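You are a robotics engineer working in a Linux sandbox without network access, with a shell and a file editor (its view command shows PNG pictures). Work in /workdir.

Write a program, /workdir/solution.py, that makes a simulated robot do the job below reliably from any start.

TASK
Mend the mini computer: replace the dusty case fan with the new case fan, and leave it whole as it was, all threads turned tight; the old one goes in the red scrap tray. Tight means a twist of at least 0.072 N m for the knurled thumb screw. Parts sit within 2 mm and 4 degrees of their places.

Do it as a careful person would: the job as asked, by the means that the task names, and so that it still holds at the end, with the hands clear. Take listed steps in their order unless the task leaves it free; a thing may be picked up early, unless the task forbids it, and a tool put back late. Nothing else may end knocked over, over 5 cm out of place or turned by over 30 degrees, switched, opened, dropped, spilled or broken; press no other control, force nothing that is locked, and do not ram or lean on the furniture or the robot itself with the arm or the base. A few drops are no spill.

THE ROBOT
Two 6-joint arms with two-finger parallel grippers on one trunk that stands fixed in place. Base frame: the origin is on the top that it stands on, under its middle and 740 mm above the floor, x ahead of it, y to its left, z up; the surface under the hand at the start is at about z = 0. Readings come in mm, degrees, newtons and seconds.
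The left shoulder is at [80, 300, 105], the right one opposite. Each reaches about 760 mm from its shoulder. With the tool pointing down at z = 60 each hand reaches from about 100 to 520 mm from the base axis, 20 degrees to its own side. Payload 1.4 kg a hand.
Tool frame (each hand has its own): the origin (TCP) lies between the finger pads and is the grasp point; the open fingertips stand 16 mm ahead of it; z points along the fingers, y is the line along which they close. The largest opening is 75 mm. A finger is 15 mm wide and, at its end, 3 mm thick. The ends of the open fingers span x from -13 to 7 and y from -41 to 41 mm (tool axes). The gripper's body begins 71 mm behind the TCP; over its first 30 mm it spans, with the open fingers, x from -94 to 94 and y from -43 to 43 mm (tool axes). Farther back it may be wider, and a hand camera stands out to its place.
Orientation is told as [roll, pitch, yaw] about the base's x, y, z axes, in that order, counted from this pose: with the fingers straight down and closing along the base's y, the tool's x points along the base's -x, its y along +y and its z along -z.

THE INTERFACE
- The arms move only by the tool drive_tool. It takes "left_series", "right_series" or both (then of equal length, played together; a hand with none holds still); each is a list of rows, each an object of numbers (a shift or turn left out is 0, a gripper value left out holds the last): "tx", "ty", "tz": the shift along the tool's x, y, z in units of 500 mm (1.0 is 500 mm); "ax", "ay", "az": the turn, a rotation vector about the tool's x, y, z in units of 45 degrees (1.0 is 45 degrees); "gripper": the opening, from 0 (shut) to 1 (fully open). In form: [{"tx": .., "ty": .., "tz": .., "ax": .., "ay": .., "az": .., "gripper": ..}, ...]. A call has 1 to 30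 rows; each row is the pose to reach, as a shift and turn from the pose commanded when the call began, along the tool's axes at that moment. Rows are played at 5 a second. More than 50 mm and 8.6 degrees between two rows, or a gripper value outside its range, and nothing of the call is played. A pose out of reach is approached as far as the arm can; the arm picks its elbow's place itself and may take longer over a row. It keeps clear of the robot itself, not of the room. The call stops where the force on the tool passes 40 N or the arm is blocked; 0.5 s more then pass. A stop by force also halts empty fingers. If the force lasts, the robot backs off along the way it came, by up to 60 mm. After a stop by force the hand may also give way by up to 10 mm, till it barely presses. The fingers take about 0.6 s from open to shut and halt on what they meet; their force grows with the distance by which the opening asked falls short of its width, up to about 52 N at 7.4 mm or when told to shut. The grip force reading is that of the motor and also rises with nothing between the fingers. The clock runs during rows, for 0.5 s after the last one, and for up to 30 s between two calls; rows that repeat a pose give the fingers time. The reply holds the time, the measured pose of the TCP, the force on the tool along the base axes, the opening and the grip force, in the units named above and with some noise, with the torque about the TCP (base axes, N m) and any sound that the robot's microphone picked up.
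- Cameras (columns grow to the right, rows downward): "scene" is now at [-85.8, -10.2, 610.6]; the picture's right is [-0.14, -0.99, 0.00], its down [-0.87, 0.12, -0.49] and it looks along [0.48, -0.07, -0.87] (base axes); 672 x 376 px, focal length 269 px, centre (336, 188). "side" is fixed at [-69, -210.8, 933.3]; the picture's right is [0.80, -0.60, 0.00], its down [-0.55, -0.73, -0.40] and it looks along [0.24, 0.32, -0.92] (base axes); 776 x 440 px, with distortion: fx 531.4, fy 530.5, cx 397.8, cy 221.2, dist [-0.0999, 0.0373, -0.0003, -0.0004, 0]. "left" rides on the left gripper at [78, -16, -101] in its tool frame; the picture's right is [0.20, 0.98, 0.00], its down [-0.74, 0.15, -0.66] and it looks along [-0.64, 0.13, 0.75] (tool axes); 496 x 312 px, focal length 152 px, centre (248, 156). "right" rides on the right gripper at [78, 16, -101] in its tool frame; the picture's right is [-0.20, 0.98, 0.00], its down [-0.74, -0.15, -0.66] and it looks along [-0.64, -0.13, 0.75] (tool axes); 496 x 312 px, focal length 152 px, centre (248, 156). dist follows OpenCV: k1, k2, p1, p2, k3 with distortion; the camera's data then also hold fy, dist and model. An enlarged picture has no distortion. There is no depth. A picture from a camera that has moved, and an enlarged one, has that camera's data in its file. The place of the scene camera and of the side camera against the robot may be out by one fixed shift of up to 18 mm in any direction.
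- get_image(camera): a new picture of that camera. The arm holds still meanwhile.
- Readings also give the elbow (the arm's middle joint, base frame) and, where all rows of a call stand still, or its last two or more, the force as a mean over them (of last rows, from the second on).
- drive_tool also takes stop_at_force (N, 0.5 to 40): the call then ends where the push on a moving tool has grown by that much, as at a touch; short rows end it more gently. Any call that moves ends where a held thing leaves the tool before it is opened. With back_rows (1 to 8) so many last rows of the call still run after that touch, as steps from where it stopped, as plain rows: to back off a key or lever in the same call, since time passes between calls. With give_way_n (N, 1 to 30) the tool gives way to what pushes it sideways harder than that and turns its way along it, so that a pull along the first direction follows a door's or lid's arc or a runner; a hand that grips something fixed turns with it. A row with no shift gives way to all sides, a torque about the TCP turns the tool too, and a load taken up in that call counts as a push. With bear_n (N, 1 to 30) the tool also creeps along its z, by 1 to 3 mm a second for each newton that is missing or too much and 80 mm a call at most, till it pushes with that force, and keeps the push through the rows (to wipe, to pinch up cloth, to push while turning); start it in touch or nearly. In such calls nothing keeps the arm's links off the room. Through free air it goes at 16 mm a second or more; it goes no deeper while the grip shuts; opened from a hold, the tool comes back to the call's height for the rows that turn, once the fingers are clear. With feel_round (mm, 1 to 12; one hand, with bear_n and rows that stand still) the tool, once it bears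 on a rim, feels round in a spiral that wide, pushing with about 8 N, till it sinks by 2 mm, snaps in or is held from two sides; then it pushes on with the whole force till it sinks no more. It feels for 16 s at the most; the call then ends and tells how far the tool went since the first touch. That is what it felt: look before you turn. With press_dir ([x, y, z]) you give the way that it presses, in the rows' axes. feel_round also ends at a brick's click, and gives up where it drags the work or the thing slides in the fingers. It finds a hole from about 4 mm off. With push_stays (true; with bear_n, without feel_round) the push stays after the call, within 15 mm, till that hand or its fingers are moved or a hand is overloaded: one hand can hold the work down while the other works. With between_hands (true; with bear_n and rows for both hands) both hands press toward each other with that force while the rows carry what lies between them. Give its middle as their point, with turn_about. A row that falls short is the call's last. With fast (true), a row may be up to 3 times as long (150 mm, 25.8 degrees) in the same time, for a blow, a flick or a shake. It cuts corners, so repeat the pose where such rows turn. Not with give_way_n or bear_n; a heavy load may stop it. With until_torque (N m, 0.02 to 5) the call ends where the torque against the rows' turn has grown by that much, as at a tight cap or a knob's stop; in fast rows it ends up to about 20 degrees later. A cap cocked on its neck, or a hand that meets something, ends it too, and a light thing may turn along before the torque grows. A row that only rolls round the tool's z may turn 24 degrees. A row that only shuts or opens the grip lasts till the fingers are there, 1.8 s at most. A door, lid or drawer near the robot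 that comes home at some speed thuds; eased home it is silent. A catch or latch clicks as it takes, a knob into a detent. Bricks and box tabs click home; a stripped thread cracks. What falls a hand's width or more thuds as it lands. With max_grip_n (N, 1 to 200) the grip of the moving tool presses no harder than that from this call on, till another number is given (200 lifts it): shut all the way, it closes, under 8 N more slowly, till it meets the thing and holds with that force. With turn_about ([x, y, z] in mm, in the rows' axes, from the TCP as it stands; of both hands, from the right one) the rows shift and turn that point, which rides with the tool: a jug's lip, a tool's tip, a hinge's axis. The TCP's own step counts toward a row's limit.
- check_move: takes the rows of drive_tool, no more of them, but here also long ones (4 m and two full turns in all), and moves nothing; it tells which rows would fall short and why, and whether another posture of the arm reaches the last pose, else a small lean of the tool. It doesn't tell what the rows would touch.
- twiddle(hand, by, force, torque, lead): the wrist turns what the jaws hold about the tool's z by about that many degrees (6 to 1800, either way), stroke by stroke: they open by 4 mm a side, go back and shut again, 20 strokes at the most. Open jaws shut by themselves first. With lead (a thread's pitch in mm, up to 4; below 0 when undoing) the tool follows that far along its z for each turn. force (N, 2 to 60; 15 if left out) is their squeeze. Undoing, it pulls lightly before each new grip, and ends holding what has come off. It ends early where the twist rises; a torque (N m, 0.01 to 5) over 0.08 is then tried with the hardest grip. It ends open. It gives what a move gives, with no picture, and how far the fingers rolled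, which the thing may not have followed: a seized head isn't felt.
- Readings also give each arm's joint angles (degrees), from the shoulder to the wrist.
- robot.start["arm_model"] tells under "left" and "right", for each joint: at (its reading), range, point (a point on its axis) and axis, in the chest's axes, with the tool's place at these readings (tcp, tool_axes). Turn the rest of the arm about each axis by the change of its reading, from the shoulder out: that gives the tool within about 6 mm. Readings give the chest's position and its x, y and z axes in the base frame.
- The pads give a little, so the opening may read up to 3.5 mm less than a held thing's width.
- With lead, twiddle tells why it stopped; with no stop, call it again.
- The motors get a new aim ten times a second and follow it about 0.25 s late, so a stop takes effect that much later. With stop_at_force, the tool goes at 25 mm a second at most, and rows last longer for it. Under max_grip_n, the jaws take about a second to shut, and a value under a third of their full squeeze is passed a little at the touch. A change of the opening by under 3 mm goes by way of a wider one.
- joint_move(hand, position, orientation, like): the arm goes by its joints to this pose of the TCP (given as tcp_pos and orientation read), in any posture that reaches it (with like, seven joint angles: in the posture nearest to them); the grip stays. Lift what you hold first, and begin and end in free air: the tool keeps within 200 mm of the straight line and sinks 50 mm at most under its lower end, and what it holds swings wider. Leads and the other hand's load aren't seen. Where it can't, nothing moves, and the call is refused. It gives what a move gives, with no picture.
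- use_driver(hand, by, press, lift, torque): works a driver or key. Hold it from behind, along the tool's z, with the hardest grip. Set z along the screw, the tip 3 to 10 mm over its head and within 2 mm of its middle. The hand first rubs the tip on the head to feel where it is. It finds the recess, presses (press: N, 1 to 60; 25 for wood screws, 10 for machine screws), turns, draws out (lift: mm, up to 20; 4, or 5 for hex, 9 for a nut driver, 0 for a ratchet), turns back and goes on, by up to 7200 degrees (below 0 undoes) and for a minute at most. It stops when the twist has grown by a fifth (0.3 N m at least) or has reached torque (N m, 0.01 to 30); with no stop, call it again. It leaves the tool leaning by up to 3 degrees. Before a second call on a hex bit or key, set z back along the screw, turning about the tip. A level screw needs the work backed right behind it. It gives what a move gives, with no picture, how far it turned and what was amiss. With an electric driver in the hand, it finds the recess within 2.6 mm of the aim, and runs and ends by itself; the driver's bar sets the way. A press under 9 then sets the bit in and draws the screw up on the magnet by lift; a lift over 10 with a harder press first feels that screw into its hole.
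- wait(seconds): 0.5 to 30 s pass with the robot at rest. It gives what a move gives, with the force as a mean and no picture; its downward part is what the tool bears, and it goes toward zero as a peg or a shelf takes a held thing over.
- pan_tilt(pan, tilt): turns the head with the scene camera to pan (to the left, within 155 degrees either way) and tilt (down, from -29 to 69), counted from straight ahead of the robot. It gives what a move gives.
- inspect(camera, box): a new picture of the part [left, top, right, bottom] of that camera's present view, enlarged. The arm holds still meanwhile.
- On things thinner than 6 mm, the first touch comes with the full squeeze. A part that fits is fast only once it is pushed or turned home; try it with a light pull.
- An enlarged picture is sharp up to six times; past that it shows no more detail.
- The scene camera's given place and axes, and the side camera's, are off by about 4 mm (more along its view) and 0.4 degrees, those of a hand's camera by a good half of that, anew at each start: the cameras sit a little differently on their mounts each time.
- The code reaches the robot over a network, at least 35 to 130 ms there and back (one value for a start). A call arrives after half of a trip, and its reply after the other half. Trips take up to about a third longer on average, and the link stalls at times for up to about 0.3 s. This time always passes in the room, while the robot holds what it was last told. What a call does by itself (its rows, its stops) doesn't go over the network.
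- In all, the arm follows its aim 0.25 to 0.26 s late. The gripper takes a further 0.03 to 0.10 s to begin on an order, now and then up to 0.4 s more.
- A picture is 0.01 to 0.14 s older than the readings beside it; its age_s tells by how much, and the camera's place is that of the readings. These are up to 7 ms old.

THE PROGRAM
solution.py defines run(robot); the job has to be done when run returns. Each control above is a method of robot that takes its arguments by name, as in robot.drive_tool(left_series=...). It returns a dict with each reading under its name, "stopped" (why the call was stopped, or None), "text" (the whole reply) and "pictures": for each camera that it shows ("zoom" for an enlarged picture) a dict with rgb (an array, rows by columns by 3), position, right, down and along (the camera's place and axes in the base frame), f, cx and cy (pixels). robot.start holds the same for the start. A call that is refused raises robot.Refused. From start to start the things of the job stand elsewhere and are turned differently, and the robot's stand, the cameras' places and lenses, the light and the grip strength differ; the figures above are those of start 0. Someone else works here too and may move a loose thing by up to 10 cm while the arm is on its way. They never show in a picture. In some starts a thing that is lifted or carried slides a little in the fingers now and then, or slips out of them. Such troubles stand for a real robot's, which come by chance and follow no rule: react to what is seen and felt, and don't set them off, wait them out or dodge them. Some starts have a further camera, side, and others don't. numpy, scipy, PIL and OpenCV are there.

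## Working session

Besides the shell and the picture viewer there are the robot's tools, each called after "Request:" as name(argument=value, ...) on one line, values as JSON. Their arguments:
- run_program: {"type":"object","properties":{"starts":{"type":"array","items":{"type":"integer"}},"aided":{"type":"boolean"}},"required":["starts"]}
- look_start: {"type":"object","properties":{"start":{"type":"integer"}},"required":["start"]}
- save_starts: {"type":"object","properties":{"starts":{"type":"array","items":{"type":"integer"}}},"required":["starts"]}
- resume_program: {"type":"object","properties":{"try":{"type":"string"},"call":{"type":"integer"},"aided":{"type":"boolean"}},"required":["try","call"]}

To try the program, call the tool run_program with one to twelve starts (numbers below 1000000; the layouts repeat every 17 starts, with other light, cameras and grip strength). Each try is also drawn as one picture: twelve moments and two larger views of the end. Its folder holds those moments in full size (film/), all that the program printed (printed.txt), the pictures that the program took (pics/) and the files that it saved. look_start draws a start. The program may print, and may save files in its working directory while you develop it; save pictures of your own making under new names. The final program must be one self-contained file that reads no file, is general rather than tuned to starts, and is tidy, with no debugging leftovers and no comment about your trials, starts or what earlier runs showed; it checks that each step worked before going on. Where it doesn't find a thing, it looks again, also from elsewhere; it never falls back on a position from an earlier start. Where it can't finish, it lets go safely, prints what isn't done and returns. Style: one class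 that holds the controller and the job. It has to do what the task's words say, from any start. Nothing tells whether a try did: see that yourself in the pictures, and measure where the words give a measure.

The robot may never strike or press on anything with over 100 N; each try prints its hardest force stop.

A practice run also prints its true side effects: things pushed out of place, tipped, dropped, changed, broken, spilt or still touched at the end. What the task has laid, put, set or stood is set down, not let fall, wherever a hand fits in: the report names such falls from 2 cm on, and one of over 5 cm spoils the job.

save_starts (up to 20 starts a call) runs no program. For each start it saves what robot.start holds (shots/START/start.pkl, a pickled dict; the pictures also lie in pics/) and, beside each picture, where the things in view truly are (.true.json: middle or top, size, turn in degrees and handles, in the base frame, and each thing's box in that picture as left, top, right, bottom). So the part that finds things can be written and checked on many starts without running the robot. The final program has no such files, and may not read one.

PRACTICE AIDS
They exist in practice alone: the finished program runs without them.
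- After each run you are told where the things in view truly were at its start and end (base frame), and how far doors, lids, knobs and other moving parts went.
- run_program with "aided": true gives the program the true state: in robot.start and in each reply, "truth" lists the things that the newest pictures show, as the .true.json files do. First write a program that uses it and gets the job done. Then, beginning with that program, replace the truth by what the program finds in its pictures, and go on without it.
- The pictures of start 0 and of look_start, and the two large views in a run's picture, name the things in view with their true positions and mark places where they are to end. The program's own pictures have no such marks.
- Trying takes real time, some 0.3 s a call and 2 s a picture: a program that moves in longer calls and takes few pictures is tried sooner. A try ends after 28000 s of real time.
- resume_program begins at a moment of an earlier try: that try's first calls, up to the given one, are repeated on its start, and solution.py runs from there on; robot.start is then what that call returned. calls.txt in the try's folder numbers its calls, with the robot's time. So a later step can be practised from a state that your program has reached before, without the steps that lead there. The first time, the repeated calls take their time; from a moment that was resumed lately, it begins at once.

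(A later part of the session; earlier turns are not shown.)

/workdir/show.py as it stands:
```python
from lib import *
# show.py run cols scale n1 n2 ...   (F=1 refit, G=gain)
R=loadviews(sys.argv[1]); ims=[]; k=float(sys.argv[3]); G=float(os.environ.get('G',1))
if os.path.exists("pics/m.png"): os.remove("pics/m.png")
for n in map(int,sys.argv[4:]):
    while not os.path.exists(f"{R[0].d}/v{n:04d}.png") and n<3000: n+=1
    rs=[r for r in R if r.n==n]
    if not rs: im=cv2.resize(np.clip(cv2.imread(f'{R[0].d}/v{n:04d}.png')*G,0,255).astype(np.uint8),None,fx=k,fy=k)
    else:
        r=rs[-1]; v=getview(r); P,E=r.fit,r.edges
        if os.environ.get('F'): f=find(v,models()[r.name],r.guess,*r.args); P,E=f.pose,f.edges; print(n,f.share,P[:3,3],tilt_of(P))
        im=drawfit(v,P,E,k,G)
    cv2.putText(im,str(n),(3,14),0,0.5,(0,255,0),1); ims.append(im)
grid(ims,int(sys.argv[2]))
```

```bash
cd /workdir && grep -h "RAISED\|STEP\|DROPPED" runs/036_start{39,41,49,40}/log.txt | cut -c1-140; python show.py 036_start34/ 3 0.62 408 409 410 435 436 437; cp pics/m.png pics/m1.png;  W=150 ./L 036_start34/ 398 450 | grep -v "check\|learn\|r110" | head -50
```

```text
   0      0  STEP 0 find the things
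  53    161  STEP 1 undo the thumb screw
 167    466  STEP 2 take off the lid
 212    520  STEP 3 take out the drive bridge
 265    584  STEP 4 take out the air duct
 316    647  STEP 5 put the dusty fan in the scrap tray
 388    722  STEP 6 fit the new fan
 446    765    RAISED pick RuntimeError('the fingers did not get the new fan')
 547    850    RAISED insert RuntimeError('the computer is not where it was')
 643    957  STEP 7 fit the air duct
 690   1015   DROPPED air duct 12 14
 690   1015   RAISED build_in RuntimeError('test drop air duct')
 761   1112  STEP 8 fit the drive bridge
 832   1188  STEP 9 fit the lid
 868   1245   DROPPED lid 13 25
 868   1245   RAISED build_in RuntimeError('test drop lid')
   0      0  STEP 0 find the things
  42    155   RAISED calibrate RuntimeError('the left arm did not arrive: it fell short')
  83    277  STEP 1 undo the thumb screw
 207    606  STEP 2 take off the lid
 252    660  STEP 3 take out the drive bridge
 294    708   DROPPED drive bridge 2 11
 294    708   RAISED set_aside RuntimeError('test drop drive bridge')
 348    775  STEP 4 take out the air duct
 393    828   DROPPED air duct 12 25
 393    828   RAISED set_aside RuntimeError('test drop air duct')
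 503   2197    RAISED plan RuntimeError('no hand can take the air duct to its place')
 582   3155    RAISED plan RuntimeError('no hand can take the air duct to its place')
 588   3155    RAISED plan RuntimeError('no hand can take the air duct to its place')
 594   3155    RAISED plan RuntimeError('no hand can take the air duct to its place')
 600   3155    RAISED plan RuntimeError('no hand can take the air duct to its place')
 606   3155    RAISED plan RuntimeError('no hand can take the air duct to its place')
 612   3155    RAISED plan RuntimeError('no hand can take the air duct to its place')
 612   3155  STEP 5 put the dusty fan in the scrap tray
   0      0  STEP 0 find the things
  61    176  STEP 1 undo the thumb screw
 174    482  STEP 2 take off the lid
 219    537  STEP 3 take out the drive bridge
 273    601  STEP 4 take out the air duct
 332    668  STEP 5 put the dusty fan in the scrap tray
 401    732   DROPPED dusty fan 8 13
 401    732   RAISED scrap RuntimeError('test drop dusty fan')
 463    795    RAISED pick RuntimeError('the fingers did not get the dusty fan')
 508    834     RAISED glide RuntimeError('the right arm did not arrive: stopped in row 6 (right hand): the force on the tool passed its lim
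 553    873     RAISED glide RuntimeError('the right arm did not arrive: stopped in row 7 (right hand): the force on the tool passed its lim
 609    924    RAISED pick RuntimeError('the fingers did not get the dusty fan')
 611    927   RAISED glide RuntimeError('the left arm did not arrive: it fell short')
 656    967     RAISED glide RuntimeError('the right arm did not arrive: stopped in row 6 (right hand): the force on the tool passed its lim
 706   1011     RAISED glide RuntimeError('the right arm did not arrive: stopped in row 3 (right hand): the force on the tool passed its lim
 706   1011  STEP 6 fit the new fan
   0      0  STEP 0 find the things
  56    173  STEP 1 undo the thumb screw
 163    465  STEP 2 take off the lid
 197    502   DROPPED lid 18 26
 197    502   RAISED set_aside RuntimeError('test drop lid')
 251    599  STEP 3 take out the drive bridge
 294    651     RAISED lower RuntimeError('something is in the way under the drive bridge')
 348    716  STEP 4 take out the air duct
 404    785  STEP 5 put the dusty fan in the scrap tray
 480    855  STEP 6 fit the new fan
 540    910   DROPPED new fan 4 14
 540    910   RAISED build_in RuntimeError('test drop new fan')
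 633   1003  STEP 7 fit the air duct
 686   1068  STEP 8 fit the drive bridge
 748   1138  STEP 9 fit the lid
 785   1201   DROPPED lid 29 30
 785   1201   RAISED build_in RuntimeError('test drop lid')
 950   1425    RAISED close_lid RuntimeError('the lid does not go on')
1065   1566    RAISED close_lid RuntimeError('the lid does not go on')
1121   1648    RAISED close_lid RuntimeError('the lid is not where it was')
1284   3742     RAISED search RuntimeError('the lid cannot be found')
1435   5620     RAISED search RuntimeError('the lid cannot be found')
 398 776 DROPPED dusty fan 9 15
 398 776 TRUTH new[181,214,5]y88; duct[121,105,5]y-179; bridg[297,222,7]y-89; lid[306,-355,11]y-89; screw[249,-416,13]y97; dusty[236,-82,5]y92t180; tr
 398 776 RAISED scrap RuntimeError('test drop dusty fan')
 398 776 TRUTH new[181,214,5]y88; duct[121,105,5]y-179; bridg[297,222,7]y-89; lid[306,-355,11]y-89; screw[249,-416,13]y97; dusty[236,-82,5]y92t180; tr
 401 781 glide miss [-0.2 -0.2 -0.8 0. -0. 0.]
 401 781 SCRAP dusty fan 
 401 781 SURVEY 
 404 792 fit 404 scene lid r9 share 0.96 hits 435/648 (299.1,-360.7,-1.2 y0.1 t0.2) d [0.1 -0. -0.2 0. -0. -0.] 0.7s
 405 792 fit 405 scene computer r9 share 0.94 hits 393/420 (261.8,26.1,0.7 y-0.9 t0.2) d [-0. -0. -0. -0.1 0.1 -0.] 0.5s
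 406 792 fit 406 scene scrap tray r9 share 0.99 hits 117/236 (232.3,-172.7,4.8 y-1.1 t1.0) d [0. -0.8 -0.2 0. -0. 0.] 0.3s
 407 792 fit 407 scene dusty fan r9 share 0.21 hits 39/280 (232.1,-123.7,66.9 y-0.3 t1.7) d [-14.9 -10.2 -2.1 1.2 1.2 0.6] 0.6s
 408 792 fit 408 scene dusty fan r24 share 0.29 hits 54/188 (215.6,-131.5,60.9 y-1.3 t0.5) d [-31.4 -18. -8. -0.4 0.1 -0.3] 1.0s
 408 792 SEARCH dusty fan 
 411 792 fit 411 scene dusty fan r20 share 0.91 hits 172/188 (232.7,-85.5,-1.1 y1.3 t0.2) d [-0.9 0.3 1.5 0. 0.4 0.] 1.0s
 411 792 fit 411 scene new fan r20 share 0.77 hits 139/180 (232.9,-85.6,-1.6 y1.3 t0.1) d [-0.6 0.2 1. -0.1 0.5 -0.] 0.9s
 447 792 plan -> [right,(-0.0,-4.4,18.7 y90.0 t20.0),(232.3,-172.7,4.0 y-1.1 t0.0)]
 447 792 PICK right dusty fan (-0.0,-4.4,18.7 y90.0 t20.0) 
```

```bash
cd /workdir && V=1 W=170 ./L 036_start39/ 432 447 | grep -v "check\|learn"; echo; V=1 W=170 ./L 036_start39/ 520 575 | grep -v "check\|learn" | head -60; echo; V=1 W=200 ./L 036_start41/ 34 44| grep -v "r110\|r20"
```

```text
 434 734 plan -> [left,(0.0,0.0,19.5 y-90.0 t0.0),(252.6,-54.7,19.9 y90.6 t0.3)]
 434 734 PICK left new fan (0.0,0.0,19.5 y-90.0 t0.0) 
 435 742 . l 2 [51.1,627.2,188.8] F [1.4,-5.2,-2.3] Tz 0.05 o 61.2 
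 436 748 . l 30 [279.8,258.1,188.8] F [4.4,0.2,2.6] Tz -0.07 o 61.2 
 437 754 . l 25 [133.3,20.1,108.8] F [-0.8,0.0,1.4] Tz -0.1 o 61.2 
 438 754 fit 438 left new fan r12 share 0.82 hits 148/272 (139.0,15.7,0.0 y44.7 t1.0) d [-0.7 -0.2 3. -0.1 0.7 -0.] 0.7s
 439 757 . l 10 [131.9,17.3,36.1] F [-0.6,0.1,1.7] Tz 0.03 o 61.2 
 439 757 glide miss [0.6 0.3 -1.1 0.2 -0.1 0.3]
 440 757 fit 440 left new fan r6 share 0.85 hits 154/272 (137.3,15.1,0.3 y44.6 t0.5) d [-1.7 -0.6 0.3 -0.5 -0.3 -0.] 0.7s
 441 760 . l 5 [130.3,17.3,36.6] F [2.6,-3.5,-1.2] Tz -0.03 o 61.2 
 441 760 glide miss [1.5 1. -1.4 0.4 0.1 0.3]
 442 760 fit 442 left new fan r6 share 0.83 hits 150/272 (136.7,14.9,0.4 y44.5 t0.3) d [-0.6 -0.2 0.1 -0.4 0.1 -0.1] 0.6s
 443 762 . l 5 [129.4,16.9,37.9] F [2.7,-5.9,0.5] Tz 0.04 o 61.2 
 443 762 glide miss [1.1 0.4 -0.2 -0.1 0.2 0.4]
 444 762 fit 444 left new fan r6 share 0.83 hits 150/272 (136.5,14.7,0.4 y44.5 t0.3) d [-0.1 -0.2 -0. -0.2 -0.1 0.] 0.7s
 445 764 . l 4 {'stop_at_force': 22} [129.2,16.8,32.0] F [-0.1,0.8,3.9] Tz 0.04 o 61.2 
 446 765 . l 4 {'stop_at_force': 22} [129.1,19.8,28.5] F [-1.0,0.8,10.5] Tz 0.0 o 60.8 
 446 765 feel HELD [0.7 3.2 5.1 0.7 -0.3 0.1]
 446 765 RAISED pick RuntimeError('the fingers did not get the new fan')
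 446 765 TRUTH new[129,14,5]y44; duct[162,100,5]y-91; lid[279,-460,11]y-91; screw[219,-520,13]y77t21; compu[265,-70,29]y-90; tray[240,-270,15]y-90
 447 766 . l 2 [129.1,20.9,26.8] F [-0.3,1.3,5.4] Tz 0.04 o 66.9 

 520 827 fit 520 right computer r18 share 0.75 hits 243/420 (275.9,-64.1,0.5 y0.8 t0.8) d [1.2 2.5 0.7 0.8 -0.3 0.2] 0.5s
 521 832 . r 6 [241.0,-68.6,60.5] F [0.2,1.8,1.9] Tz -0.02 o 49.0 
 521 832 glide miss [-0.2 -0.5 -0.4 -0.4 0.1 -0.1]
 522 832 fit 522 right new fan r6 share 0.74 hits 101/180 (250.9,-54.0,46.8 y1.4 t0.7) d [-2.6 0.1 0.9 0.3 -0.3 0.6] 0.7s
 523 832 fit 523 right new fan r18 share 0.72 hits 99/272 (253.1,-54.2,46.0 y0.9 t0.4) d [-0.4 -0. 0.1 0. -0.2 0.1] 0.8s
 524 832 fit 524 right new fan r48 share 0.54 hits 83/272 (253.4,-40.2,33.5 y-1.6 t24.6) d [-0. 14. -12.4 -2.9 24.6 -3.] 0.9s
 525 832 fit 525 right computer r6 share 0.67 hits 217/420 (275.8,-65.1,0.6 y0.6 t0.6) d [-0.1 -0.1 0.3 0.5 -0.2 -0.3] 0.4s
 526 832 fit 526 right computer r18 share 0.59 hits 187/420 (276.2,-65.3,0.8 y0.2 t0.7) d [0.2 -0.3 0.5 0.5 -0.5 -0.7] 0.6s
 527 838 . r 5 [244.4,-69.2,55.8] F [-1.1,-2.0,0.9] Tz 0.03 o 49.0 
 527 838 glide miss [-0.1 -0.5 0.3 -0.3 -0. 0.1]
 528 838 fit 528 right new fan r6 share 0.81 hits 111/180 (253.4,-54.6,41.7 y0.7 t0.2) d [-0.1 -0. 0. -0. 0.1 -0.] 0.7s
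 529 838 fit 529 right computer r6 share 0.66 hits 199/420 (275.7,-65.9,0.2 y0.5 t0.4) d [-0.2 -0.2 -0.2 0.3 -0.2 -0.] 0.4s
 530 838 fit 530 right computer r18 share 0.59 hits 173/420 (276.2,-66.1,0.4 y0.1 t0.5) d [0.4 -0.5 0. 0.2 -0.5 -0.5] 0.6s
 531 841 . r 4 {'stop_at_force': 22} [244.6,-69.0,52.0] F [-0.9,0.1,2.7] Tz 0.06 o 49.0 
 532 842 . r 4 {'stop_at_force': 22} [244.8,-69.1,49.3] F [-3.5,-0.3,15.8] Tz -0.09 o 49.0 
 532 842 feel HELD [1.5 -1.2 18.1 -0.1 -0.5 -0.4]
 533 842 fit 533 right new fan r6 share 0.82 hits 92/180 (255.6,-55.7,35.3 y-0.0 t2.0) d [0.4 -0.1 0.1 -0.1 2.6 -0.2] 0.6s
 534 842 fit 534 right computer r6 share 0.61 hits 179/420 (276.7,-67.6,-0.9 y0.1 t0.2) d [1. -1.6 -1. -0.1 -0.2 -0.4] 0.3s
 535 842 fit 535 right computer r18 share 0.55 hits 157/420 (277.1,-68.1,-0.7 y-0.4 t0.4) d [1.4 -2.1 -0.8 -0.2 -0.4 -1.] 0.5s
 535 842 misfit -> [1.13,17.02]
 536 845 . r 4 {'stop_at_force': 22} [244.6,-65.5,55.6] F [0.8,3.0,-2.0] Tz 0.04 o 49.0 
 536 845 feel miss [1. 3.4 1.7 0.9 -0.2 -0.]
 537 845 fit 537 right new fan r6 share 0.75 hits 100/180 (255.1,-51.7,42.1 y0.3 t1.1) d [-0.6 0. 0.2 0.2 0.4 0.2] 0.6s
 538 845 fit 538 right new fan r18 share 0.59 hits 79/180 (255.5,-51.7,42.0 y0.6 t1.2) d [-0.2 -0. 0. 0.3 0.3 0.5] 0.8s
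 539 845 fit 539 right new fan r48 share 0.51 hits 90/272 (310.7,-54.8,33.1 y-7.7 t16.3) d [55. -3.1 -8.9 -0.3 16.8 -7.7] 0.8s
 540 845 fit 540 right computer r6 share 0.61 hits 186/420 (276.3,-66.1,0.1 y0.3 t0.3) d [-0.4 1.2 0.7 0.2 -0.3 0.2] 0.3s
 541 845 fit 541 right computer r18 share 0.55 hits 165/420 (276.8,-66.4,0.3 y-0.1 t0.5) d [0. 0.9 0.9 0.1 -0.5 -0.2] 0.5s
 542 850 . r 5 [243.4,-66.6,54.7] F [1.4,-0.2,1.8] Tz 0.02 o 49.0 
 542 850 glide miss [0.6 1.8 1.3 0.5 -0.4 -0.1]
 543 850 fit 543 right new fan r6 share 0.74 hits 99/180 (254.1,-52.5,41.8 y0.3 t0.9) d [-0.1 0. 0. 0. 0. 0.] 0.7s
 544 850 fit 544 right new fan r18 share 0.59 hits 78/180 (254.5,-52.6,41.7 y0.5 t1.0) d [0.2 -0.1 -0.1 0.1 -0. 0.3] 0.9s
 545 850 fit 545 right new fan r48 share 0.43 hits 69/180 (235.7,-39.5,45.0 y-6.2 t7.1) d [-18.6 13.1 3.2 -4. 6.9 -6.6] 0.9s
 546 850 fit 546 right computer r6 share 0.58 hits 177/420 (276.7,-65.6,0.5 y0.2 t0.5) d [0.4 0.7 0.6 0.3 -0.4 -0.2] 0.4s
 547 850 fit 547 right computer r18 share 0.55 hits 165/420 (277.1,-65.9,0.8 y-0.0 t0.6) d [0.8 0.4 0.8 0.3 -0.6 -0.4] 0.6s
 547 850 RAISED insert RuntimeError('the computer is not where it was')
 547 850 TRUTH new[243,-57,46]y-1; duct[162,100,5]y-91; bridg[92,-108,7]y179; lid[279,-460,11]y-91; screw[219,-520,13]y77t21; dusty[239,-269,9]y-90; compu[265,-70,29]y-90
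 548 855 . r 2 {'max_grip_n': 25} [243.2,-66.9,54.4] F [0.2,-1.1,0.3] Tz 0.07 o 49.0 
 549 857 . r 8 [242.9,-65.4,85.8] F [0.5,-1.5,-3.9] Tz 0.02 o 49.0 
 551 857 plan -> [right,(-7.5,0.2,16.2 y-0.5 t37.6),(296.0,88.0,0.0 y90.0 t0.0)]
 552 862 . r 21 [296.0,67.3,57.8] F [-5.1,-3.8,-1.7] Tz -0.06 o 49.0 
 552 862 LOWER right (296.0,88.0,0.0 y90.0 t0.0) 
 553 864 . r 4 {'stop_at_force': 22} [294.9,66.4,51.7] F [0.6,1.1,1.8] Tz -0.07 o 49.0 
 554 865 . r 4 {'stop_at_force': 22} [294.3,67.2,46.0] F [-0.7,-0.3,2.6] Tz -0.06 o 49.0 
 555 866 . r 4 {'stop_at_force': 22} [293.4,66.9,38.9] F [-3.0,-3.9,0.6] Tz -0.06 o 49.0 
 556 868 . r 4 {'stop_at_force': 22} [292.3,67.4,33.5] F [-1.5,-2.0,2.1] Tz -0.05 o 49.0 
 557 869 . r 4 {'stop_at_force': 22} [294.5,66.6,28.2] F [0.6,0.6,2.1] Tz -0.08 o 49.0 
 558 870 . r 4 {'stop_at_force': 22} [293.3,65.5,21.1] F [-2.1,-3.5,1.9] Tz 0.0 o 49.0 
 559 872 . r 4 {'stop_at_force': 22} [294.0,66.5,15.9] F [0.6,1.1,2.2] Tz 0.0 o 49.0 
 560 873 . r 4 {'stop_at_force': 22} [294.6,69.1,12.2] F [-3.2,-5.0,3.4] Tz 0.03 o 49.0 
 561 875 . r 4 {'stop_at_force': 22} [294.1,72.8,10.6] F [-2.5,-4.7,12.1] Tz 0.11 o 49.0 
 561 875 feel HELD [0.9 4.1 11.7 1.2 0.3 0.1]
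 561 875 LET_GO right 
 562 876 . r 5 [295.8,73.7,14.1] F [-4.5,-5.7,-0.9] Tz 0.02 o 49.0 
 563 877 . r 2 [295.8,73.6,14.1] F [-1.1,-1.1,1.5] Tz 0.04 o 58.9 
 564 880 . r 9 [295.8,74.5,63.8] F [0.8,-0.3,-3.0] Tz 0.1 o 58.9 
 564 880 glide miss [0.4 0.6 -0.5 0.1 -0. 0.]
 564 880 BUILD_IN new fan 
 564 880 SURVEY 
 565 886 . r 30 [276.3,-267.3,184.4] F [2.0,-0.1,1.8] Tz 0.06 o 58.9 
 566 893 . r 30 [62.0,-598.4,184.6] F [0.0,6.4,-3.4] Tz 0.06 o 58.9 

 40 33 CALIBRATE left 
 41 151 . l 30 [297.7,268.4,208.5] F [-2.9,0.4,-4.1] Tz 0.04 o 74.9 
 42 155 . l 14 [240.9,154.3,147.8] F [4.4,-2.1,2.6] Tz 0.02 o 74.9 
 42 155 RAISED calibrate RuntimeError('the left arm did not arrive: it fell short')
 42 155 TRUTH new[24,137,5]y52; lid[265,130,63]y-90; screw[206,71,63]y-90; compu[265,130,29]y-90; tray[240,-70,15]y-90
 42 155 WAKE left 
 43 157 . l 8 [240.2,154.2,184.3] F [1.2,-1.5,-2.4] Tz 0.01 o 74.9 
 43 157 glide miss [-0.5 -0.7 -1. -1.9 -2.4 -0.2]
 44 158 . l 2 [240.2,154.2,184.4] F [2.2,-1.0,-1.6] Tz 0.03 o 74.9 
```

```bash
cd /workdir && V=1 W=200 ./L 036_start40/ 283 297 | grep -v "check\|learn"; V=1 W=150 ./L 036_start34/ 447 460 | grep -v "check\|learn"; V=1 W=170 ./L 036_start49/ 407 510 | grep -v "check\|learn\|r110"
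```

```text
 283 634 . r 4 {'stop_at_force': 22} [254.9,-6.7,74.0] F [-0.9,-0.1,1.3] Tz -0.06 o 34.6 
 284 635 . r 3 {'stop_at_force': 22} [253.7,-5.7,70.3] F [0.2,0.1,1.8] Tz 0.0 o 34.6 
 284 635 feel miss [0.1 -0.4 -0.9 0.1 0. 0.1]
 285 637 . r 2 {'max_grip_n': 25} [252.8,-4.8,69.8] F [-0.7,-3.1,3.1] Tz 0.02 o 23.4 
 286 638 . r 4 {'stop_at_force': 22} [252.8,-5.7,74.1] F [0.2,0.1,-3.5] Tz 0.03 o 23.4 
 287 640 . r 4 {'stop_at_force': 22} [252.9,-5.8,80.8] F [0.7,1.8,-2.5] Tz -0.02 o 23.4 
 287 640 feel miss [-0.1 -0.2 -1.4 -0.1 0.1 -0.]
 288 640 fit 288 right drive bridge r6 share 0.86 hits 103/354 (240.5,-11.7,54.1 y0.5 t0.3) d [-0.3 0.6 -0.1 0. 0.1 -0.] 0.4s
 288 640 TRUTH new[233,140,5]y-137; duct[273,-8,35]y-90; bridg[253,-20,59]y-90; lid[289,-447,11]y179; screw[419,-410,8]y152t90; dusty[243,-8,25]y-90; compu[265,-20,29]y-90; tray[240,-220,15]y-90
 289 644 . r 15 [130.5,-95.8,88.8] F [1.6,3.2,1.6] Tz 0.07 o 23.4 
 289 644 SET_DOWN right (120.0,-104.0,0.0 y-0.0 t0.0) 
 290 646 . r 7 [128.9,-94.6,55.3] F [0.6,-0.3,2.1] Tz 0.06 o 23.4 
 290 646 glide miss [0.7 -0.9 -0.2 -0.1 -0.1 0.3]
 291 646 fit 291 right drive bridge r6 share 0.89 hits 105/354 (120.8,-104.7,28.8 y0.4 t0.2) d [0.1 0.2 -0.9 0.3 0.1 0.] 0.4s
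 291 646 LOWER right (120.0,-104.0,0.0 y-0.0 t0.0) 
 292 647 . r 4 {'stop_at_force': 22} [129.3,-93.8,49.1] F [0.3,-0.4,1.8] Tz 0.05 o 23.4 
 293 649 . r 4 {'stop_at_force': 22} [129.0,-94.3,43.5] F [0.3,-0.1,2.5] Tz -0.01 o 23.4 
 294 651 . r 4 {'stop_at_force': 22} [128.3,-94.1,37.3] F [0.8,-1.5,-1.9] Tz 0.02 o 0.0 !! stopped in row 4 (right hand): the held thing left the tool; the commanded pose is now the measured one
 294 651 feel HELD [0.1 -0.7 23. -0.2 0.1 0.4]
 294 651 RAISED lower RuntimeError('something is in the way under the drive bridge')
 294 651 TRUTH new[233,140,5]y-137; duct[273,-8,35]y-90; bridg[130,-112,7]y-90; lid[289,-447,11]y179; screw[419,-410,8]y152t90; dusty[243,-8,25]y-90; tray[240,-220,15]y-90; compu[265,-20,29]y-90
 295 652 . r 2 {'max_grip_n': 25} [128.3,-94.1,37.4] F [0.7,-0.6,-2.0] Tz 0.02 o 0.0 
 296 653 . r 2 [128.4,-94.0,37.3] F [-0.4,-0.3,-0.9] Tz -0.01 o 5.9 
 297 656 . r 11 [127.5,-96.4,111.9] F [0.7,0.4,-4.0] Tz 0.08 o 5.9 
 297 656 glide miss [-0.3 -0.2 0.8 -0. 0. 0.4]
 297 656 SET_ASIDE drive bridge 
 297 656 SURVEY 
 447 792 plan -> [right,(-0.0,-4.4,18.7 y90.0 t20.0),(232.3,-172.7,4.0 y-1.1 t0.0)]
 447 792 PICK right dusty fan (-0.0,-4.4,18.7 y90.0 t20.0) 
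 448 814 . r 2 [49.7,-637.4,189.7] F [0.9,6.7,-4.1] Tz -0.02 o 60.5 
 449 821 . r 30 [297.0,-277.5,192.4] F [3.4,-0.2,3.5] Tz -0.05 o 60.5 
 450 825 . r 20 [236.4,-80.1,111.4] F [-1.2,0.5,2.5] Tz -0.05 o 60.5 
 451 825 fit 451 right dusty fan r12 share 0.60 hits 113/188 (232.7,-84.9,-2.3 y0.7 t0.1) d [-0. 0.6 -1.1 -0.1 0.1 -0.6] 1.0s
 452 825 fit 452 right dusty fan r30 share 0.59 hits 111/188 (233.0,-82.4,-4.0 y-1.0 t6.3) d [0.3 3.1 -2.8 -6.4 0.4 -2.3] 0.9s
 452 825 RAISED pick RuntimeError('the dusty fan is not where it was')
 452 825 TRUTH new[181,214,5]y88; duct[121,105,5]y-179; bridg[297,222,7]y-89; lid[306,-355,11]y-89; screw[249,-416,13]y97; dusty[236,-82,5]y92t180; tr
 452 825 SCRAP dusty fan 
 452 825 SURVEY 
 453 834 . r 30 [210.5,-485.9,190.7] F [-3.0,3.0,-3.2] Tz 0.04 o 60.5 
 454 839 . r 20 [52.3,-636.3,190.4] F [-0.1,5.3,-3.3] Tz 0.08 o 60.5 
 455 839 fit 455 scene lid r9 share 0.96 hits 433/648 (299.0,-360.6,-1.3 y0.1 t0.2) d [-0. 0.1 -0. 0. 0. 0.] 0.7s
 456 839 fit 456 scene computer r9 share 0.94 hits 394/420 (261.8,26.1,0.6 y-0.9 t0.2) d [0. -0. -0. -0.1 0.1 -0.] 0.5s
 457 839 fit 457 scene scrap tray r9 share 0.99 hits 116/236 (232.3,-172.7,4.7 y-1.2 t1.0) d [0. 0. -0.1 -0. 0.1 -0.] 0.3s
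 458 839 fit 458 scene dusty fan r9 share 0.92 hits 173/188 (232.7,-85.5,-1.2 y1.3 t0.1) d [-0. 0. -0. -0. 0.1 -0.] 0.7s
 407 746 fit 407 scene lid r9 share 0.97 hits 439/648 (267.8,-394.0,-2.7 y-0.2 t0.3) d [0.1 -0. 0. 0. -0.1 0.] 0.7s
 408 746 fit 408 scene computer r9 share 0.98 hits 410/420 (215.7,-26.9,0.2 y-0.8 t0.5) d [0. -0. -0. -0. 0.5 0.] 0.5s
 409 746 fit 409 scene scrap tray r9 share 0.77 hits 91/236 (166.1,-182.8,-1.3 y1.8 t7.2) d [-0.1 0.2 0.2 0.2 0.2 -0.] 0.3s
 410 746 fit 410 scene scrap tray r24 share 0.82 hits 96/236 (166.6,-184.4,-0.9 y0.1 t7.5) d [0.4 -1.5 0.6 -4.1 -2.8 -1.8] 0.4s
 411 746 fit 411 scene dusty fan r9 share 0.20 hits 38/188 (195.8,-140.2,71.2 y-0.5 t1.7) d [11.9 -0.8 0.1 0.1 1.6 -1.7] 0.6s
 412 746 fit 412 scene dusty fan r24 share 0.31 hits 59/188 (170.3,-142.3,58.1 y-1.0 t5.6) d [-13.6 -2.9 -13. -1.3 5.4 -2.3] 1.2s
 412 746 SEARCH dusty fan 
 415 746 fit 415 scene dusty fan r20 share 0.84 hits 154/188 (187.4,-42.2,17.9 y34.5 t18.1) d [1.3 -0. -2.8 0.5 -1. 0.2] 1.0s
 415 746 fit 415 scene new fan r20 share 0.70 hits 124/180 (187.3,-42.2,18.1 y34.5 t18.1) d [1.2 -0. -2.6 0.5 -1. 0.2] 1.0s
 446 746 plan -> [right,(4.4,0.0,18.7 y-0.0 t20.0),(166.6,-184.4,4.0 y0.1 t0.0)]
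 446 746 PICK right dusty fan (4.4,0.0,18.7 y-0.0 t20.0) 
 447 766 . r 2 [56.0,-633.6,185.4] F [-0.1,0.7,0.6] Tz -0.04 o 60.8 
 448 773 . r 30 [293.5,-270.4,186.0] F [1.2,-0.8,0.9] Tz 0.03 o 60.8 
 449 778 . r 24 [188.6,-36.9,108.7] F [-1.0,-0.3,2.2] Tz -0.07 o 60.8 
 450 778 fit 450 right dusty fan r12 share 0.85 hits 159/188 (187.0,-42.7,18.1 y34.5 t18.5) d [-0.4 -0.6 0.1 0.5 -0.2 -0.1] 0.8s
 451 782 . r 9 [185.9,-39.4,56.2] F [-1.0,3.3,5.6] Tz 0.03 o 60.8 
 451 782 glide miss [-2.6 2.2 2.2 0.8 1.2 -0.5]
 452 782 fit 452 right dusty fan r6 share 0.86 hits 161/188 (186.2,-43.0,18.2 y34.5 t18.2) d [-0.7 -0.3 0.2 -0.3 0.2 0.1] 0.7s
 453 784 . r 5 [184.9,-39.5,55.8] F [-4.9,-2.7,1.9] Tz -0.01 o 60.8 
 453 784 glide miss [-1.8 2.1 1.6 0.4 0.8 -0.3]
 454 784 fit 454 right dusty fan r6 share 0.87 hits 163/188 (186.7,-43.4,18.4 y34.4 t18.1) d [0.5 -0.4 0.2 -0.2 0.1 -0.1] 0.6s
 455 786 . r 5 [186.8,-40.2,55.9] F [1.4,7.9,6.7] Tz 0.09 o 60.4 
 455 786 glide miss [-1.5 2. 1.3 0.7 1. -0.5]
 456 786 fit 456 right dusty fan r6 share 0.85 hits 160/188 (187.3,-43.8,18.1 y34.5 t17.9) d [0.6 -0.4 -0.3 -0.2 -0.2 0.1] 0.6s
 457 788 . r 5 [186.4,-39.9,55.9] F [3.1,5.7,3.3] Tz -0.03 o 60.4 
 457 788 glide miss [-1.6 2. 1.5 0.8 0.8 -0.4]
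 458 788 fit 458 right dusty fan r6 share 0.86 hits 163/188 (188.0,-44.1,18.2 y34.4 t18.1) d [0.7 -0.3 0.1 0.2 0.1 -0.1] 0.7s
 459 790 . r 5 [186.5,-40.4,55.6] F [-5.5,0.5,2.5] Tz -0.05 o 60.4 
 459 790 glide miss [-2.2 2.3 1.4 0.7 0.7 -0.3]
 460 790 fit 460 right dusty fan r6 share 0.85 hits 160/188 (188.0,-44.3,18.2 y34.4 t17.9) d [0. -0.1 0. -0.1 0. -0.] 0.6s
 461 792 . r 4 {'stop_at_force': 22} [191.7,-42.4,44.9] F [-0.2,0.5,1.2] Tz -0.05 o 60.8 
 462 794 . r 4 {'stop_at_force': 22} [192.3,-42.2,40.8] F [-0.5,-0.5,3.8] Tz 0.07 o 60.8 
 463 795 . r 3 {'stop_at_force': 22} [192.3,-42.0,39.2] F [-3.1,-3.2,10.7] Tz 0.03 o 60.4 
 463 795 feel HELD [3.6 -4.3 -1.1 -1.5 -1.7 0.5]
 463 795 RAISED pick RuntimeError('the fingers did not get the dusty fan')
 463 795 TRUTH new[166,122,5]y-142; duct[-8,-132,5]y91; bridg[246,206,7]y1; lid[270,-385,11]y-89; screw[210,-445,13]y91t20; dusty[187,-41,23]y125t164; compu[215,-20,29]y-
 464 798 . r 2 [191.5,-41.1,41.4] F [0.1,0.2,1.8] Tz 0.0 o 66.9 
 465 800 . r 10 [192.4,-44.7,107.1] F [1.1,0.1,-2.7] Tz 0.07 o 66.9 
 465 800 glide miss [1.3 -2.6 -3.4 -0.9 -1.4 0.5]
 465 800 SCRAP dusty fan 
 465 800 SURVEY 
 466 807 . r 30 [252.4,-437.4,195.8] F [2.5,-1.5,2.1] Tz -0.03 o 66.9 
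 467 812 . r 23 [61.0,-633.8,192.6] F [0.8,5.5,-3.0] Tz -0.04 o 66.9 
 468 812 fit 468 scene lid r9 share 0.97 hits 439/648 (268.0,-394.1,-2.8 y-0.2 t0.2) d [0.2 -0.1 -0.1 -0. -0.1 0.] 0.7s
 469 812 fit 469 scene computer r9 share 0.97 hits 409/420 (215.8,-27.0,0.2 y-0.8 t0.4) d [0. -0.1 0. -0.1 0.4 0.] 0.5s
 470 812 fit 470 scene scrap tray r9 share 0.79 hits 93/236 (166.5,-184.5,-0.6 y0.1 t7.6) d [-0.1 -0.1 0.3 -0.2 -0.2 -0.1] 0.3s
 471 812 fit 471 scene scrap tray r24 share 0.82 hits 97/236 (166.7,-184.6,-0.9 y-0.0 t7.5) d [0.1 -0.1 -0. -0.4 -0.1 -0.1] 0.4s
 472 812 fit 472 scene dusty fan r9 share 0.88 hits 163/188 (188.3,-46.1,16.9 y34.0 t16.4) d [0.3 -1.9 -1.3 -1.6 0. -0.2] 0.6s
 503 812 plan -> [right,(4.4,0.0,18.7 y-0.0 t20.0),(166.7,-184.6,4.0 y-0.0 t0.0)]
 503 812 PICK right dusty fan (4.4,0.0,18.7 y-0.0 t20.0) 
 504 819 . r 2 [60.4,-634.5,192.6] F [0.9,7.0,-4.5] Tz -0.04 o 60.8 
 505 826 . r 30 [291.7,-271.7,193.1] F [0.6,-0.3,2.0] Tz 0.03 o 60.8 
 506 831 . r 24 [187.7,-42.0,106.0] F [0.1,0.0,2.1] Tz -0.07 o 60.8 
 507 831 fit 507 right dusty fan r12 share 0.85 hits 161/188 (187.0,-46.5,17.3 y34.2 t16.7) d [-1.3 -0.3 0.4 0.3 -0.2 0.1] 0.8s
 508 834 . r 9 [185.0,-48.4,76.2] F [-1.8,-2.0,3.8] Tz 0.11 o 60.8 !! stops so far: 1,the hardest at 50 N stopped in row 6 (right hand): the force on the tool passed its 
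 508 834 RAISED glide RuntimeError('the right arm did not arrive: stopped in row 6 (right hand): the force on the tool passed its limit at 50 N (the readings are from aft
 508 834 TRUTH new[166,122,5]y-142; duct[-8,-132,5]y91; bridg[246,206,7]y1; lid[270,-385,11]y-89; screw[210,-445,13]y91t20; dusty[187,-41,23]y125t164; compu[215,-20,29]y-
 509 836 . r 2 [184.7,-46.5,78.1] F [1.8,1.9,1.2] Tz 0.02 o 66.9 !! stops so far: 1,the hardest at 50 N
 510 838 . r 7 [183.9,-48.0,112.2] F [-1.2,-1.1,-2.6] Tz -0.04 o 66.9 !! stops so far: 1,the hardest at 50 N
 510 838 glide miss [-0.5 -1. 1.4 -0.6 0.4 0.]
 510 838 SCRAP dusty fan 
 510 838 SURVEY 
```

```bash
cd /workdir && ls && wc -l src/*.py && cat src/a_geom.py src/b_models.py
```

```text
L
R
bias.py
bias2.py
build.py
cal.py
cp.pkl
dev
dq.pkl
e1.py
ed.py
err.pkl
kin.py
lg
lib.py
mont.py
mp.py
mp2.py
pics
reg.py
runs
shots
show.py
smoke.py
solution.py
src
src_021
src_032
src_034
start0
summ.py
t1.py
t10.py
t11.py
t12.py
t13.py
t14.py
t2.py
t3.py
t4.py
t5.py
t6.py
t7.py
t8.py
t9.py
tsearch.py
  123 src/a_geom.py
  137 src/b_models.py
  146 src/c_vis.py
  114 src/d_arm.py
  781 src/e_job.py
 1301 total
"""Replace the case fan of the mini computer.

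The thumb screw is undone and rides in its hole while the lid is set aside. The drive bridge and the
air duct follow, the dusty fan goes to the scrap tray, and everything is built up again over the new fan.
The arm's readings are only a first guess: every grasp and every fit is steered by matching edge models
of the things to the hand camera's pictures. Lengths are in mm, angles in degrees, poses are 4 x 4 matrices.
"""
from types import SimpleNamespace

import cv2
import numpy as np
from numpy.linalg import inv, norm


# ---------------------------------------------------------------- poses

def rotation(vector):
    return cv2.Rodrigues(np.radians(np.asarray(vector, float)))[0]


def frame(position=(0, 0, 0), yaw=0.0, axes=None):
    pose = np.eye(4)
    pose[:3, :3] = rotation((0, 0, yaw)) if axes is None else axes
    pose[:3, 3] = position
    return pose


def squared(axes):
    """The rotation matrix nearest to rounded axes."""
    u, _, vt = np.linalg.svd(np.asarray(axes, float))
    return u @ vt


def apply(pose, points):
    return np.asarray(points, float) @ pose[:3, :3].T + pose[:3, 3]


def moved(pose, step, pivot=None):
    """The pose shifted by step[:3] and turned by the rotation vector step[3:] about the pivot (base axes)."""
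    pivot = pose[:3, 3] if pivot is None else pivot
    turn = rotation(step[3:])
    return frame(pivot + step[:3] - turn @ pivot, axes=turn) @ pose


def gap(pose, goal):
    """The step that moved() needs to bring the pose to the goal."""
    turn = cv2.Rodrigues(goal[:3, :3] @ pose[:3, :3].T)[0].ravel()
    return np.r_[goal[:3, 3] - pose[:3, 3], np.degrees(turn)]


def raised(pose, height):
    return frame((0, 0, height)) @ pose


def at_height(pose, z):
    return raised(pose, z - pose[2, 3])


def yaw_of(pose):
    """Heading of a thing, or of a hand, from its y axis."""
    return np.degrees(np.arctan2(-pose[0, 1], pose[1, 1]))


def tilt_of(pose):
    return np.degrees(np.arccos(min(1.0, abs(pose[2, 2]))))


def levelled(pose, z):
    return frame((pose[0, 3], pose[1, 3], z), yaw_of(pose))


def wrapped(angle, period=360.0):
    return (angle + period / 2) % period - period / 2


DOWN = frame(axes=np.diag([-1.0, 1.0, -1.0]))


def hand_pose(position, yaw):
    return frame(position, yaw) @ DOWN


# ---------------------------------------------------------------- edge models
# An edge point is a row of 12 numbers: its place, the direction along the edge (seen from above, the
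# face lies to the left), the colour weights that are higher on the face than beside it, and a direction
# from which the camera has to look for the edge to show (zeros: from anywhere).

def edge(start, end, tint, facing=(0, 0, 0), step=2.0):
    start, end = np.array(start, float), np.array(end, float)
    length = norm(end - start)
    count = max(2, int(length / step))
    places = start + np.outer((np.arange(count) + 0.5) / count, end - start)
    return np.c_[places, np.tile(np.r_[(end - start) / length, np.divide(tint, norm(tint)), facing], (count, 1))]


def outline(x0, x1, y0, y1, z, tint, side=0, trim=1.5, step=2.0):
    """A level rectangle; side 1 keeps the edges on the camera's side only, side -1 the others."""
    corners = np.array([(x0, y0, z), (x1, y0, z), (x1, y1, z), (x0, y1, z)], float)
    edges = []
    for start, end in zip(corners, np.roll(corners, -1, axis=0)):
        along = (end - start) / norm(end - start)
        outward = np.array([along[1], -along[0], 0])
        edges.append(edge(start + trim * along, end - trim * along, tint, side * outward, step))
    return np.vstack(edges)


def slab(x0, x1, y0, y1, z0, z1, tint, step=2.0):
    """The silhouette of a flat box."""
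    return np.vstack([outline(x0, x1, y0, y1, z1, tint, -1, step=step),
                      outline(x0, x1, y0, y1, z0, tint, 1, step=step)])


def circle(x, y, z, radius, tint, count):
    angles = (np.arange(count) + 0.5) * 2 * np.pi / count
    cos, sin = np.cos(angles), np.sin(angles)
    return np.c_[x + radius * cos, y + radius * sin, np.full(count, z), -sin, cos,
                 np.tile(np.r_[0, np.divide(tint, norm(tint)), 0, 0, 0], (count, 1))]


def corners_of(x0, x1, y0, y1, z0, z1):
    return np.array([(x, y, z) for x in (x0, x1) for y in (y0, y1) for z in (z0, z1)], float)


# ---------------------------------------------------------------- the things
# Each thing has its origin in the middle of its underside. The case's x points away from its ports.

BRIGHT, DARK = (1, 1, 1), (-1, -1, -1)
SCREW_AT = (-59.0, -59.0)      # the thumb screw's axis in the case and in the lid
THREAD, PITCH = 4.1, 0.7       # how far it rises till it is free, and how far in one turn
LOOSE = 0.9                    # how much higher it sits in the lid when it only hangs there
TIGHT = 0.1                    # N m: the 0.072 that is asked, and a margin for the reading's noise


def thing(name, size, symmetry, looks, details=(), seat=None, entry=0, width=0, grip_z=0, grip_yaws=()):
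    """`looks` are its edges against different grounds, `details` sharpen a fit that is nearly right.

    `seat` is its place in the case, and pins or a lip guide it over the last `entry` mm down to there.
    """
    leans = [moved(np.eye(4), np.array([0, 0, 0, 0, lean, 0]), np.array([0, 0, 13])) for lean in (0, -20, 20, -35, 35)]
    grips = [hand_pose((0, 0, grip_z), yaw) @ lean for lean in leans for yaw in grip_yaws]
    return SimpleNamespace(name=name, size=np.array(size, float), symmetry=symmetry, details=list(details),
                           looks=[np.vstack(look) for look in looks], seat=seat and frame(seat), entry=entry,
                           width=width, grips=grips, pose=None)


def make_case():
    edges = [circle(*SCREW_AT, 58, 5.1, BRIGHT, 24)]
    for radius, tint in ((6.2, (1, 0, 1)), (3.85, (-1, 0, -1))):
        corners = circle(0, 0, 58, radius, tint, 12)
        corners[:, :2] += 68.8 * np.sign(corners[:, :2])
        edges += [corners, outline(*(68.8 + radius) * np.array([-1, 1, -1, 1]), 58, tint, trim=radius, step=3)]
    return thing("computer", (150, 150, 58), 360, [edges], [circle(*SCREW_AT, 58, 1.66, DARK, 12)], seat=(0, 0, 0))


def make_lid():
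    far = outline(-75, 75, -75, 75, 8, (-0.3, -1, -0.3), -1, step=3)
    looks = [[far, outline(-75, 75, -75, 75, z, tint, 1, step=3)] for z, tint in ((6, (-0.3, -1, -0.3)), (8, (1, -1, 1)))]
    vents = [circle(5.27 * (i - 3.5), 5.27 * (j - 3.5), 20.4, 1.6, DARK, 4) for i in range(8) for j in range(8)]
    return thing("lid", (150, 150, 8), 360, looks, vents,
                 seat=(0, 0, 52), entry=8, width=48, grip_z=28, grip_yaws=(0, 90))


def make_screw():
    looks = [[circle(0, 0, 23.8, 8.2, BRIGHT, 48)], [circle(0, 0, 25, 7.4, BRIGHT, 48)]]
    return thing("thumb screw", (16.5, 16.5, 25), 0, looks,
                 seat=(*SCREW_AT, 50), entry=8, width=16, grip_z=32, grip_yaws=range(0, 360, 30))


def make_bridge():
    foot = outline(-11.5, 11.5, -40.7, 40.7, 3.6, (1, 1, -2), 1, step=3)
    plate = slab(-19.1, 19.1, -64.1, 64.1, 0.4, 3.4, (-1, -1, 2), step=3)
    past_fins = plate[(plate[:, 2] < 1) | (abs(plate[:, 1]) > 42)]    # seen from low down, the fins hide the far edge
    looks = [[foot, outline(-11.7, 11.7, -40, 40, 13, tint, -1, step=3), edges]
             for tint, edges in (((1, 1, -2), plate), (DARK, past_fins))]
    holes = [circle(0, y, 3.4, 2.3, (0.3, 0, -1), 10) for y in (-56, 56)]
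    return thing("drive bridge", (38, 128, 13.5), 180, looks, holes,
                 seat=(-12, 0, 42.5), entry=8, width=24, grip_z=22.5, grip_yaws=(90, 270))


def make_duct():
    arrow = [(11.6, -4.8), (31.5, -4.8), (31.5, -12.6), (48.1, 0), (31.5, 12.6), (31.5, 4.8), (11.6, 4.8)]
    edges = [outline(-57.2, 57.2, -27, 27, 10, (1, 0, 0), step=3), circle(-30.2, 0, 10, 17.7, (-1, 0, 0), 40)]
    edges += [edge((*a, 10), (*b, 10), (0, 0.5, 1), step=3) for a, b in zip(arrow, arrow[1:] + arrow[:1])]
    holes = [circle(-30.2 + d, -d, 10, 2.0, (-1, 0, 0), 10) for d in (-20, 20)]
    return thing("air duct", (115, 54, 10), 360, [edges], holes,
                 seat=(8.2, 12, 30), entry=8, width=54, grip_z=19.5, grip_yaws=(0, 180))


def make_fan(name, looks):
    holes = [circle(x, y, 10, 1.8, DARK, 8) for x in (-20, 20) for y in (-20, 20)]
    return thing(name, (50, 50, 10), 90, looks, holes,
                 seat=(-22, 12, 20), entry=18, width=50, grip_z=19.5, grip_yaws=(0, 90, 180, 270))


def make_old_fan():
    wheel = [circle(0, 0, 10, 23, DARK, 40), circle(0, 0, 9.2, 10.45, BRIGHT, 24)]
    return make_fan("dusty fan", [wheel + [outline(-25, 25, -25, 25, 10, (0, 1, 0.3))],
                                  wheel + [slab(-25, 25, -25, 25, 0, 10, (-1, -0.3, -0.7))]])


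def make_new_fan():
    hub = [circle(0, 0, 9.9, 8, (-1, -0.3, 0.3), 32), circle(0, 0, 9.2, 10.45, BRIGHT, 24)]
    return make_fan("new fan", [hub + [slab(-25, 25, -25, 25, 0, 10, DARK)],
                                hub + [outline(-25, 25, -25, 25, 10, (1, -0.5, 1))]])


def make_tray():
    edges = [outline(-49, 49, -59, 59, z, (1, -0.6, 0), side, trim=9, step=3) for z, side in ((29.4, -1), (1, 1))]
    return thing("scrap tray", (100, 120, 30), 180, [edges])


def finger_edges(opening):
    """The outline of the open fingers as the hand's camera sees it, in the tool frame."""
    inner = [(-29.3, 0, -15.8), (-17.9, 0, 0.64), (-5.46, 0, 14.2), (5.5, 0, 14.2)]
    tip = [(5.56, 1.2, 14.2), (5.56, 2.2, 14.2)]
    outer = [(5.23, 3.3, 11.7), (5.16, 7.71, -12.32), (5.34, 16.43, -33.8)]
    edges = []
    for side in (1, -1):
        for line, step in ((inner, 1.5), (tip, 0.25), (outer, 1.5)):
            line = ((np.array(line) + (0, opening / 2, 0)) * (1, side, 1))[::-side]
            edges += [edge(a, b, DARK, step=step) for a, b in zip(line, line[1:])]
    return np.vstack(edges)


def finger_hulls(opening):
    """Convex bodies that cover the fingers and the gripper, in the tool frame."""
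    sections = [(15, -6, 3.5), (-12, -27, 8), (-70, -67, 33)]
    hulls = [corners_of(-94, 30, -70, 70, -100, -71)]
    for side in (1, -1):
        rings = [[(x, side * (opening / 2 + y), z) for x in (back, 6) for y in (0, thick)] for z, back, thick in sections]
        hulls += [np.array(a + b) for a, b in zip(rings, rings[1:])]
    return hulls


def hull_of(item, pose, margin=0.0):
    x, y = item.size[:2] / 2 + margin
    return apply(pose, corners_of(-x, x, -y, y, 0, item.size[2]))


def walls_between(case, eye, point):
    """Those walls of the case that stand between an eye and a point."""
    sides = [case.pose @ frame(yaw=yaw) for yaw in (0, 90, 180, 270)]
    return [apply(side, corners_of(72.5, 75, -72, 72, 0, 58)) for side in sides
            if np.prod(apply(inv(side), [eye, point])[:, 0] - 74) < 0]


def footprint(item, margin=6):
    x, y = item.size[:2] / 2 + margin
    return np.array([(a, b, 0) for a in np.linspace(-x, x, 13) for b in np.linspace(-y, y, 13)])


def alike(item, pose):
    """The poses that cannot be told from this one."""
    return [pose @ frame(yaw=yaw) for yaw in range(0, 360, item.symmetry or 30)]


def nearest(poses, other):
    return min(poses, key=lambda pose: norm(gap(pose, other)))
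```

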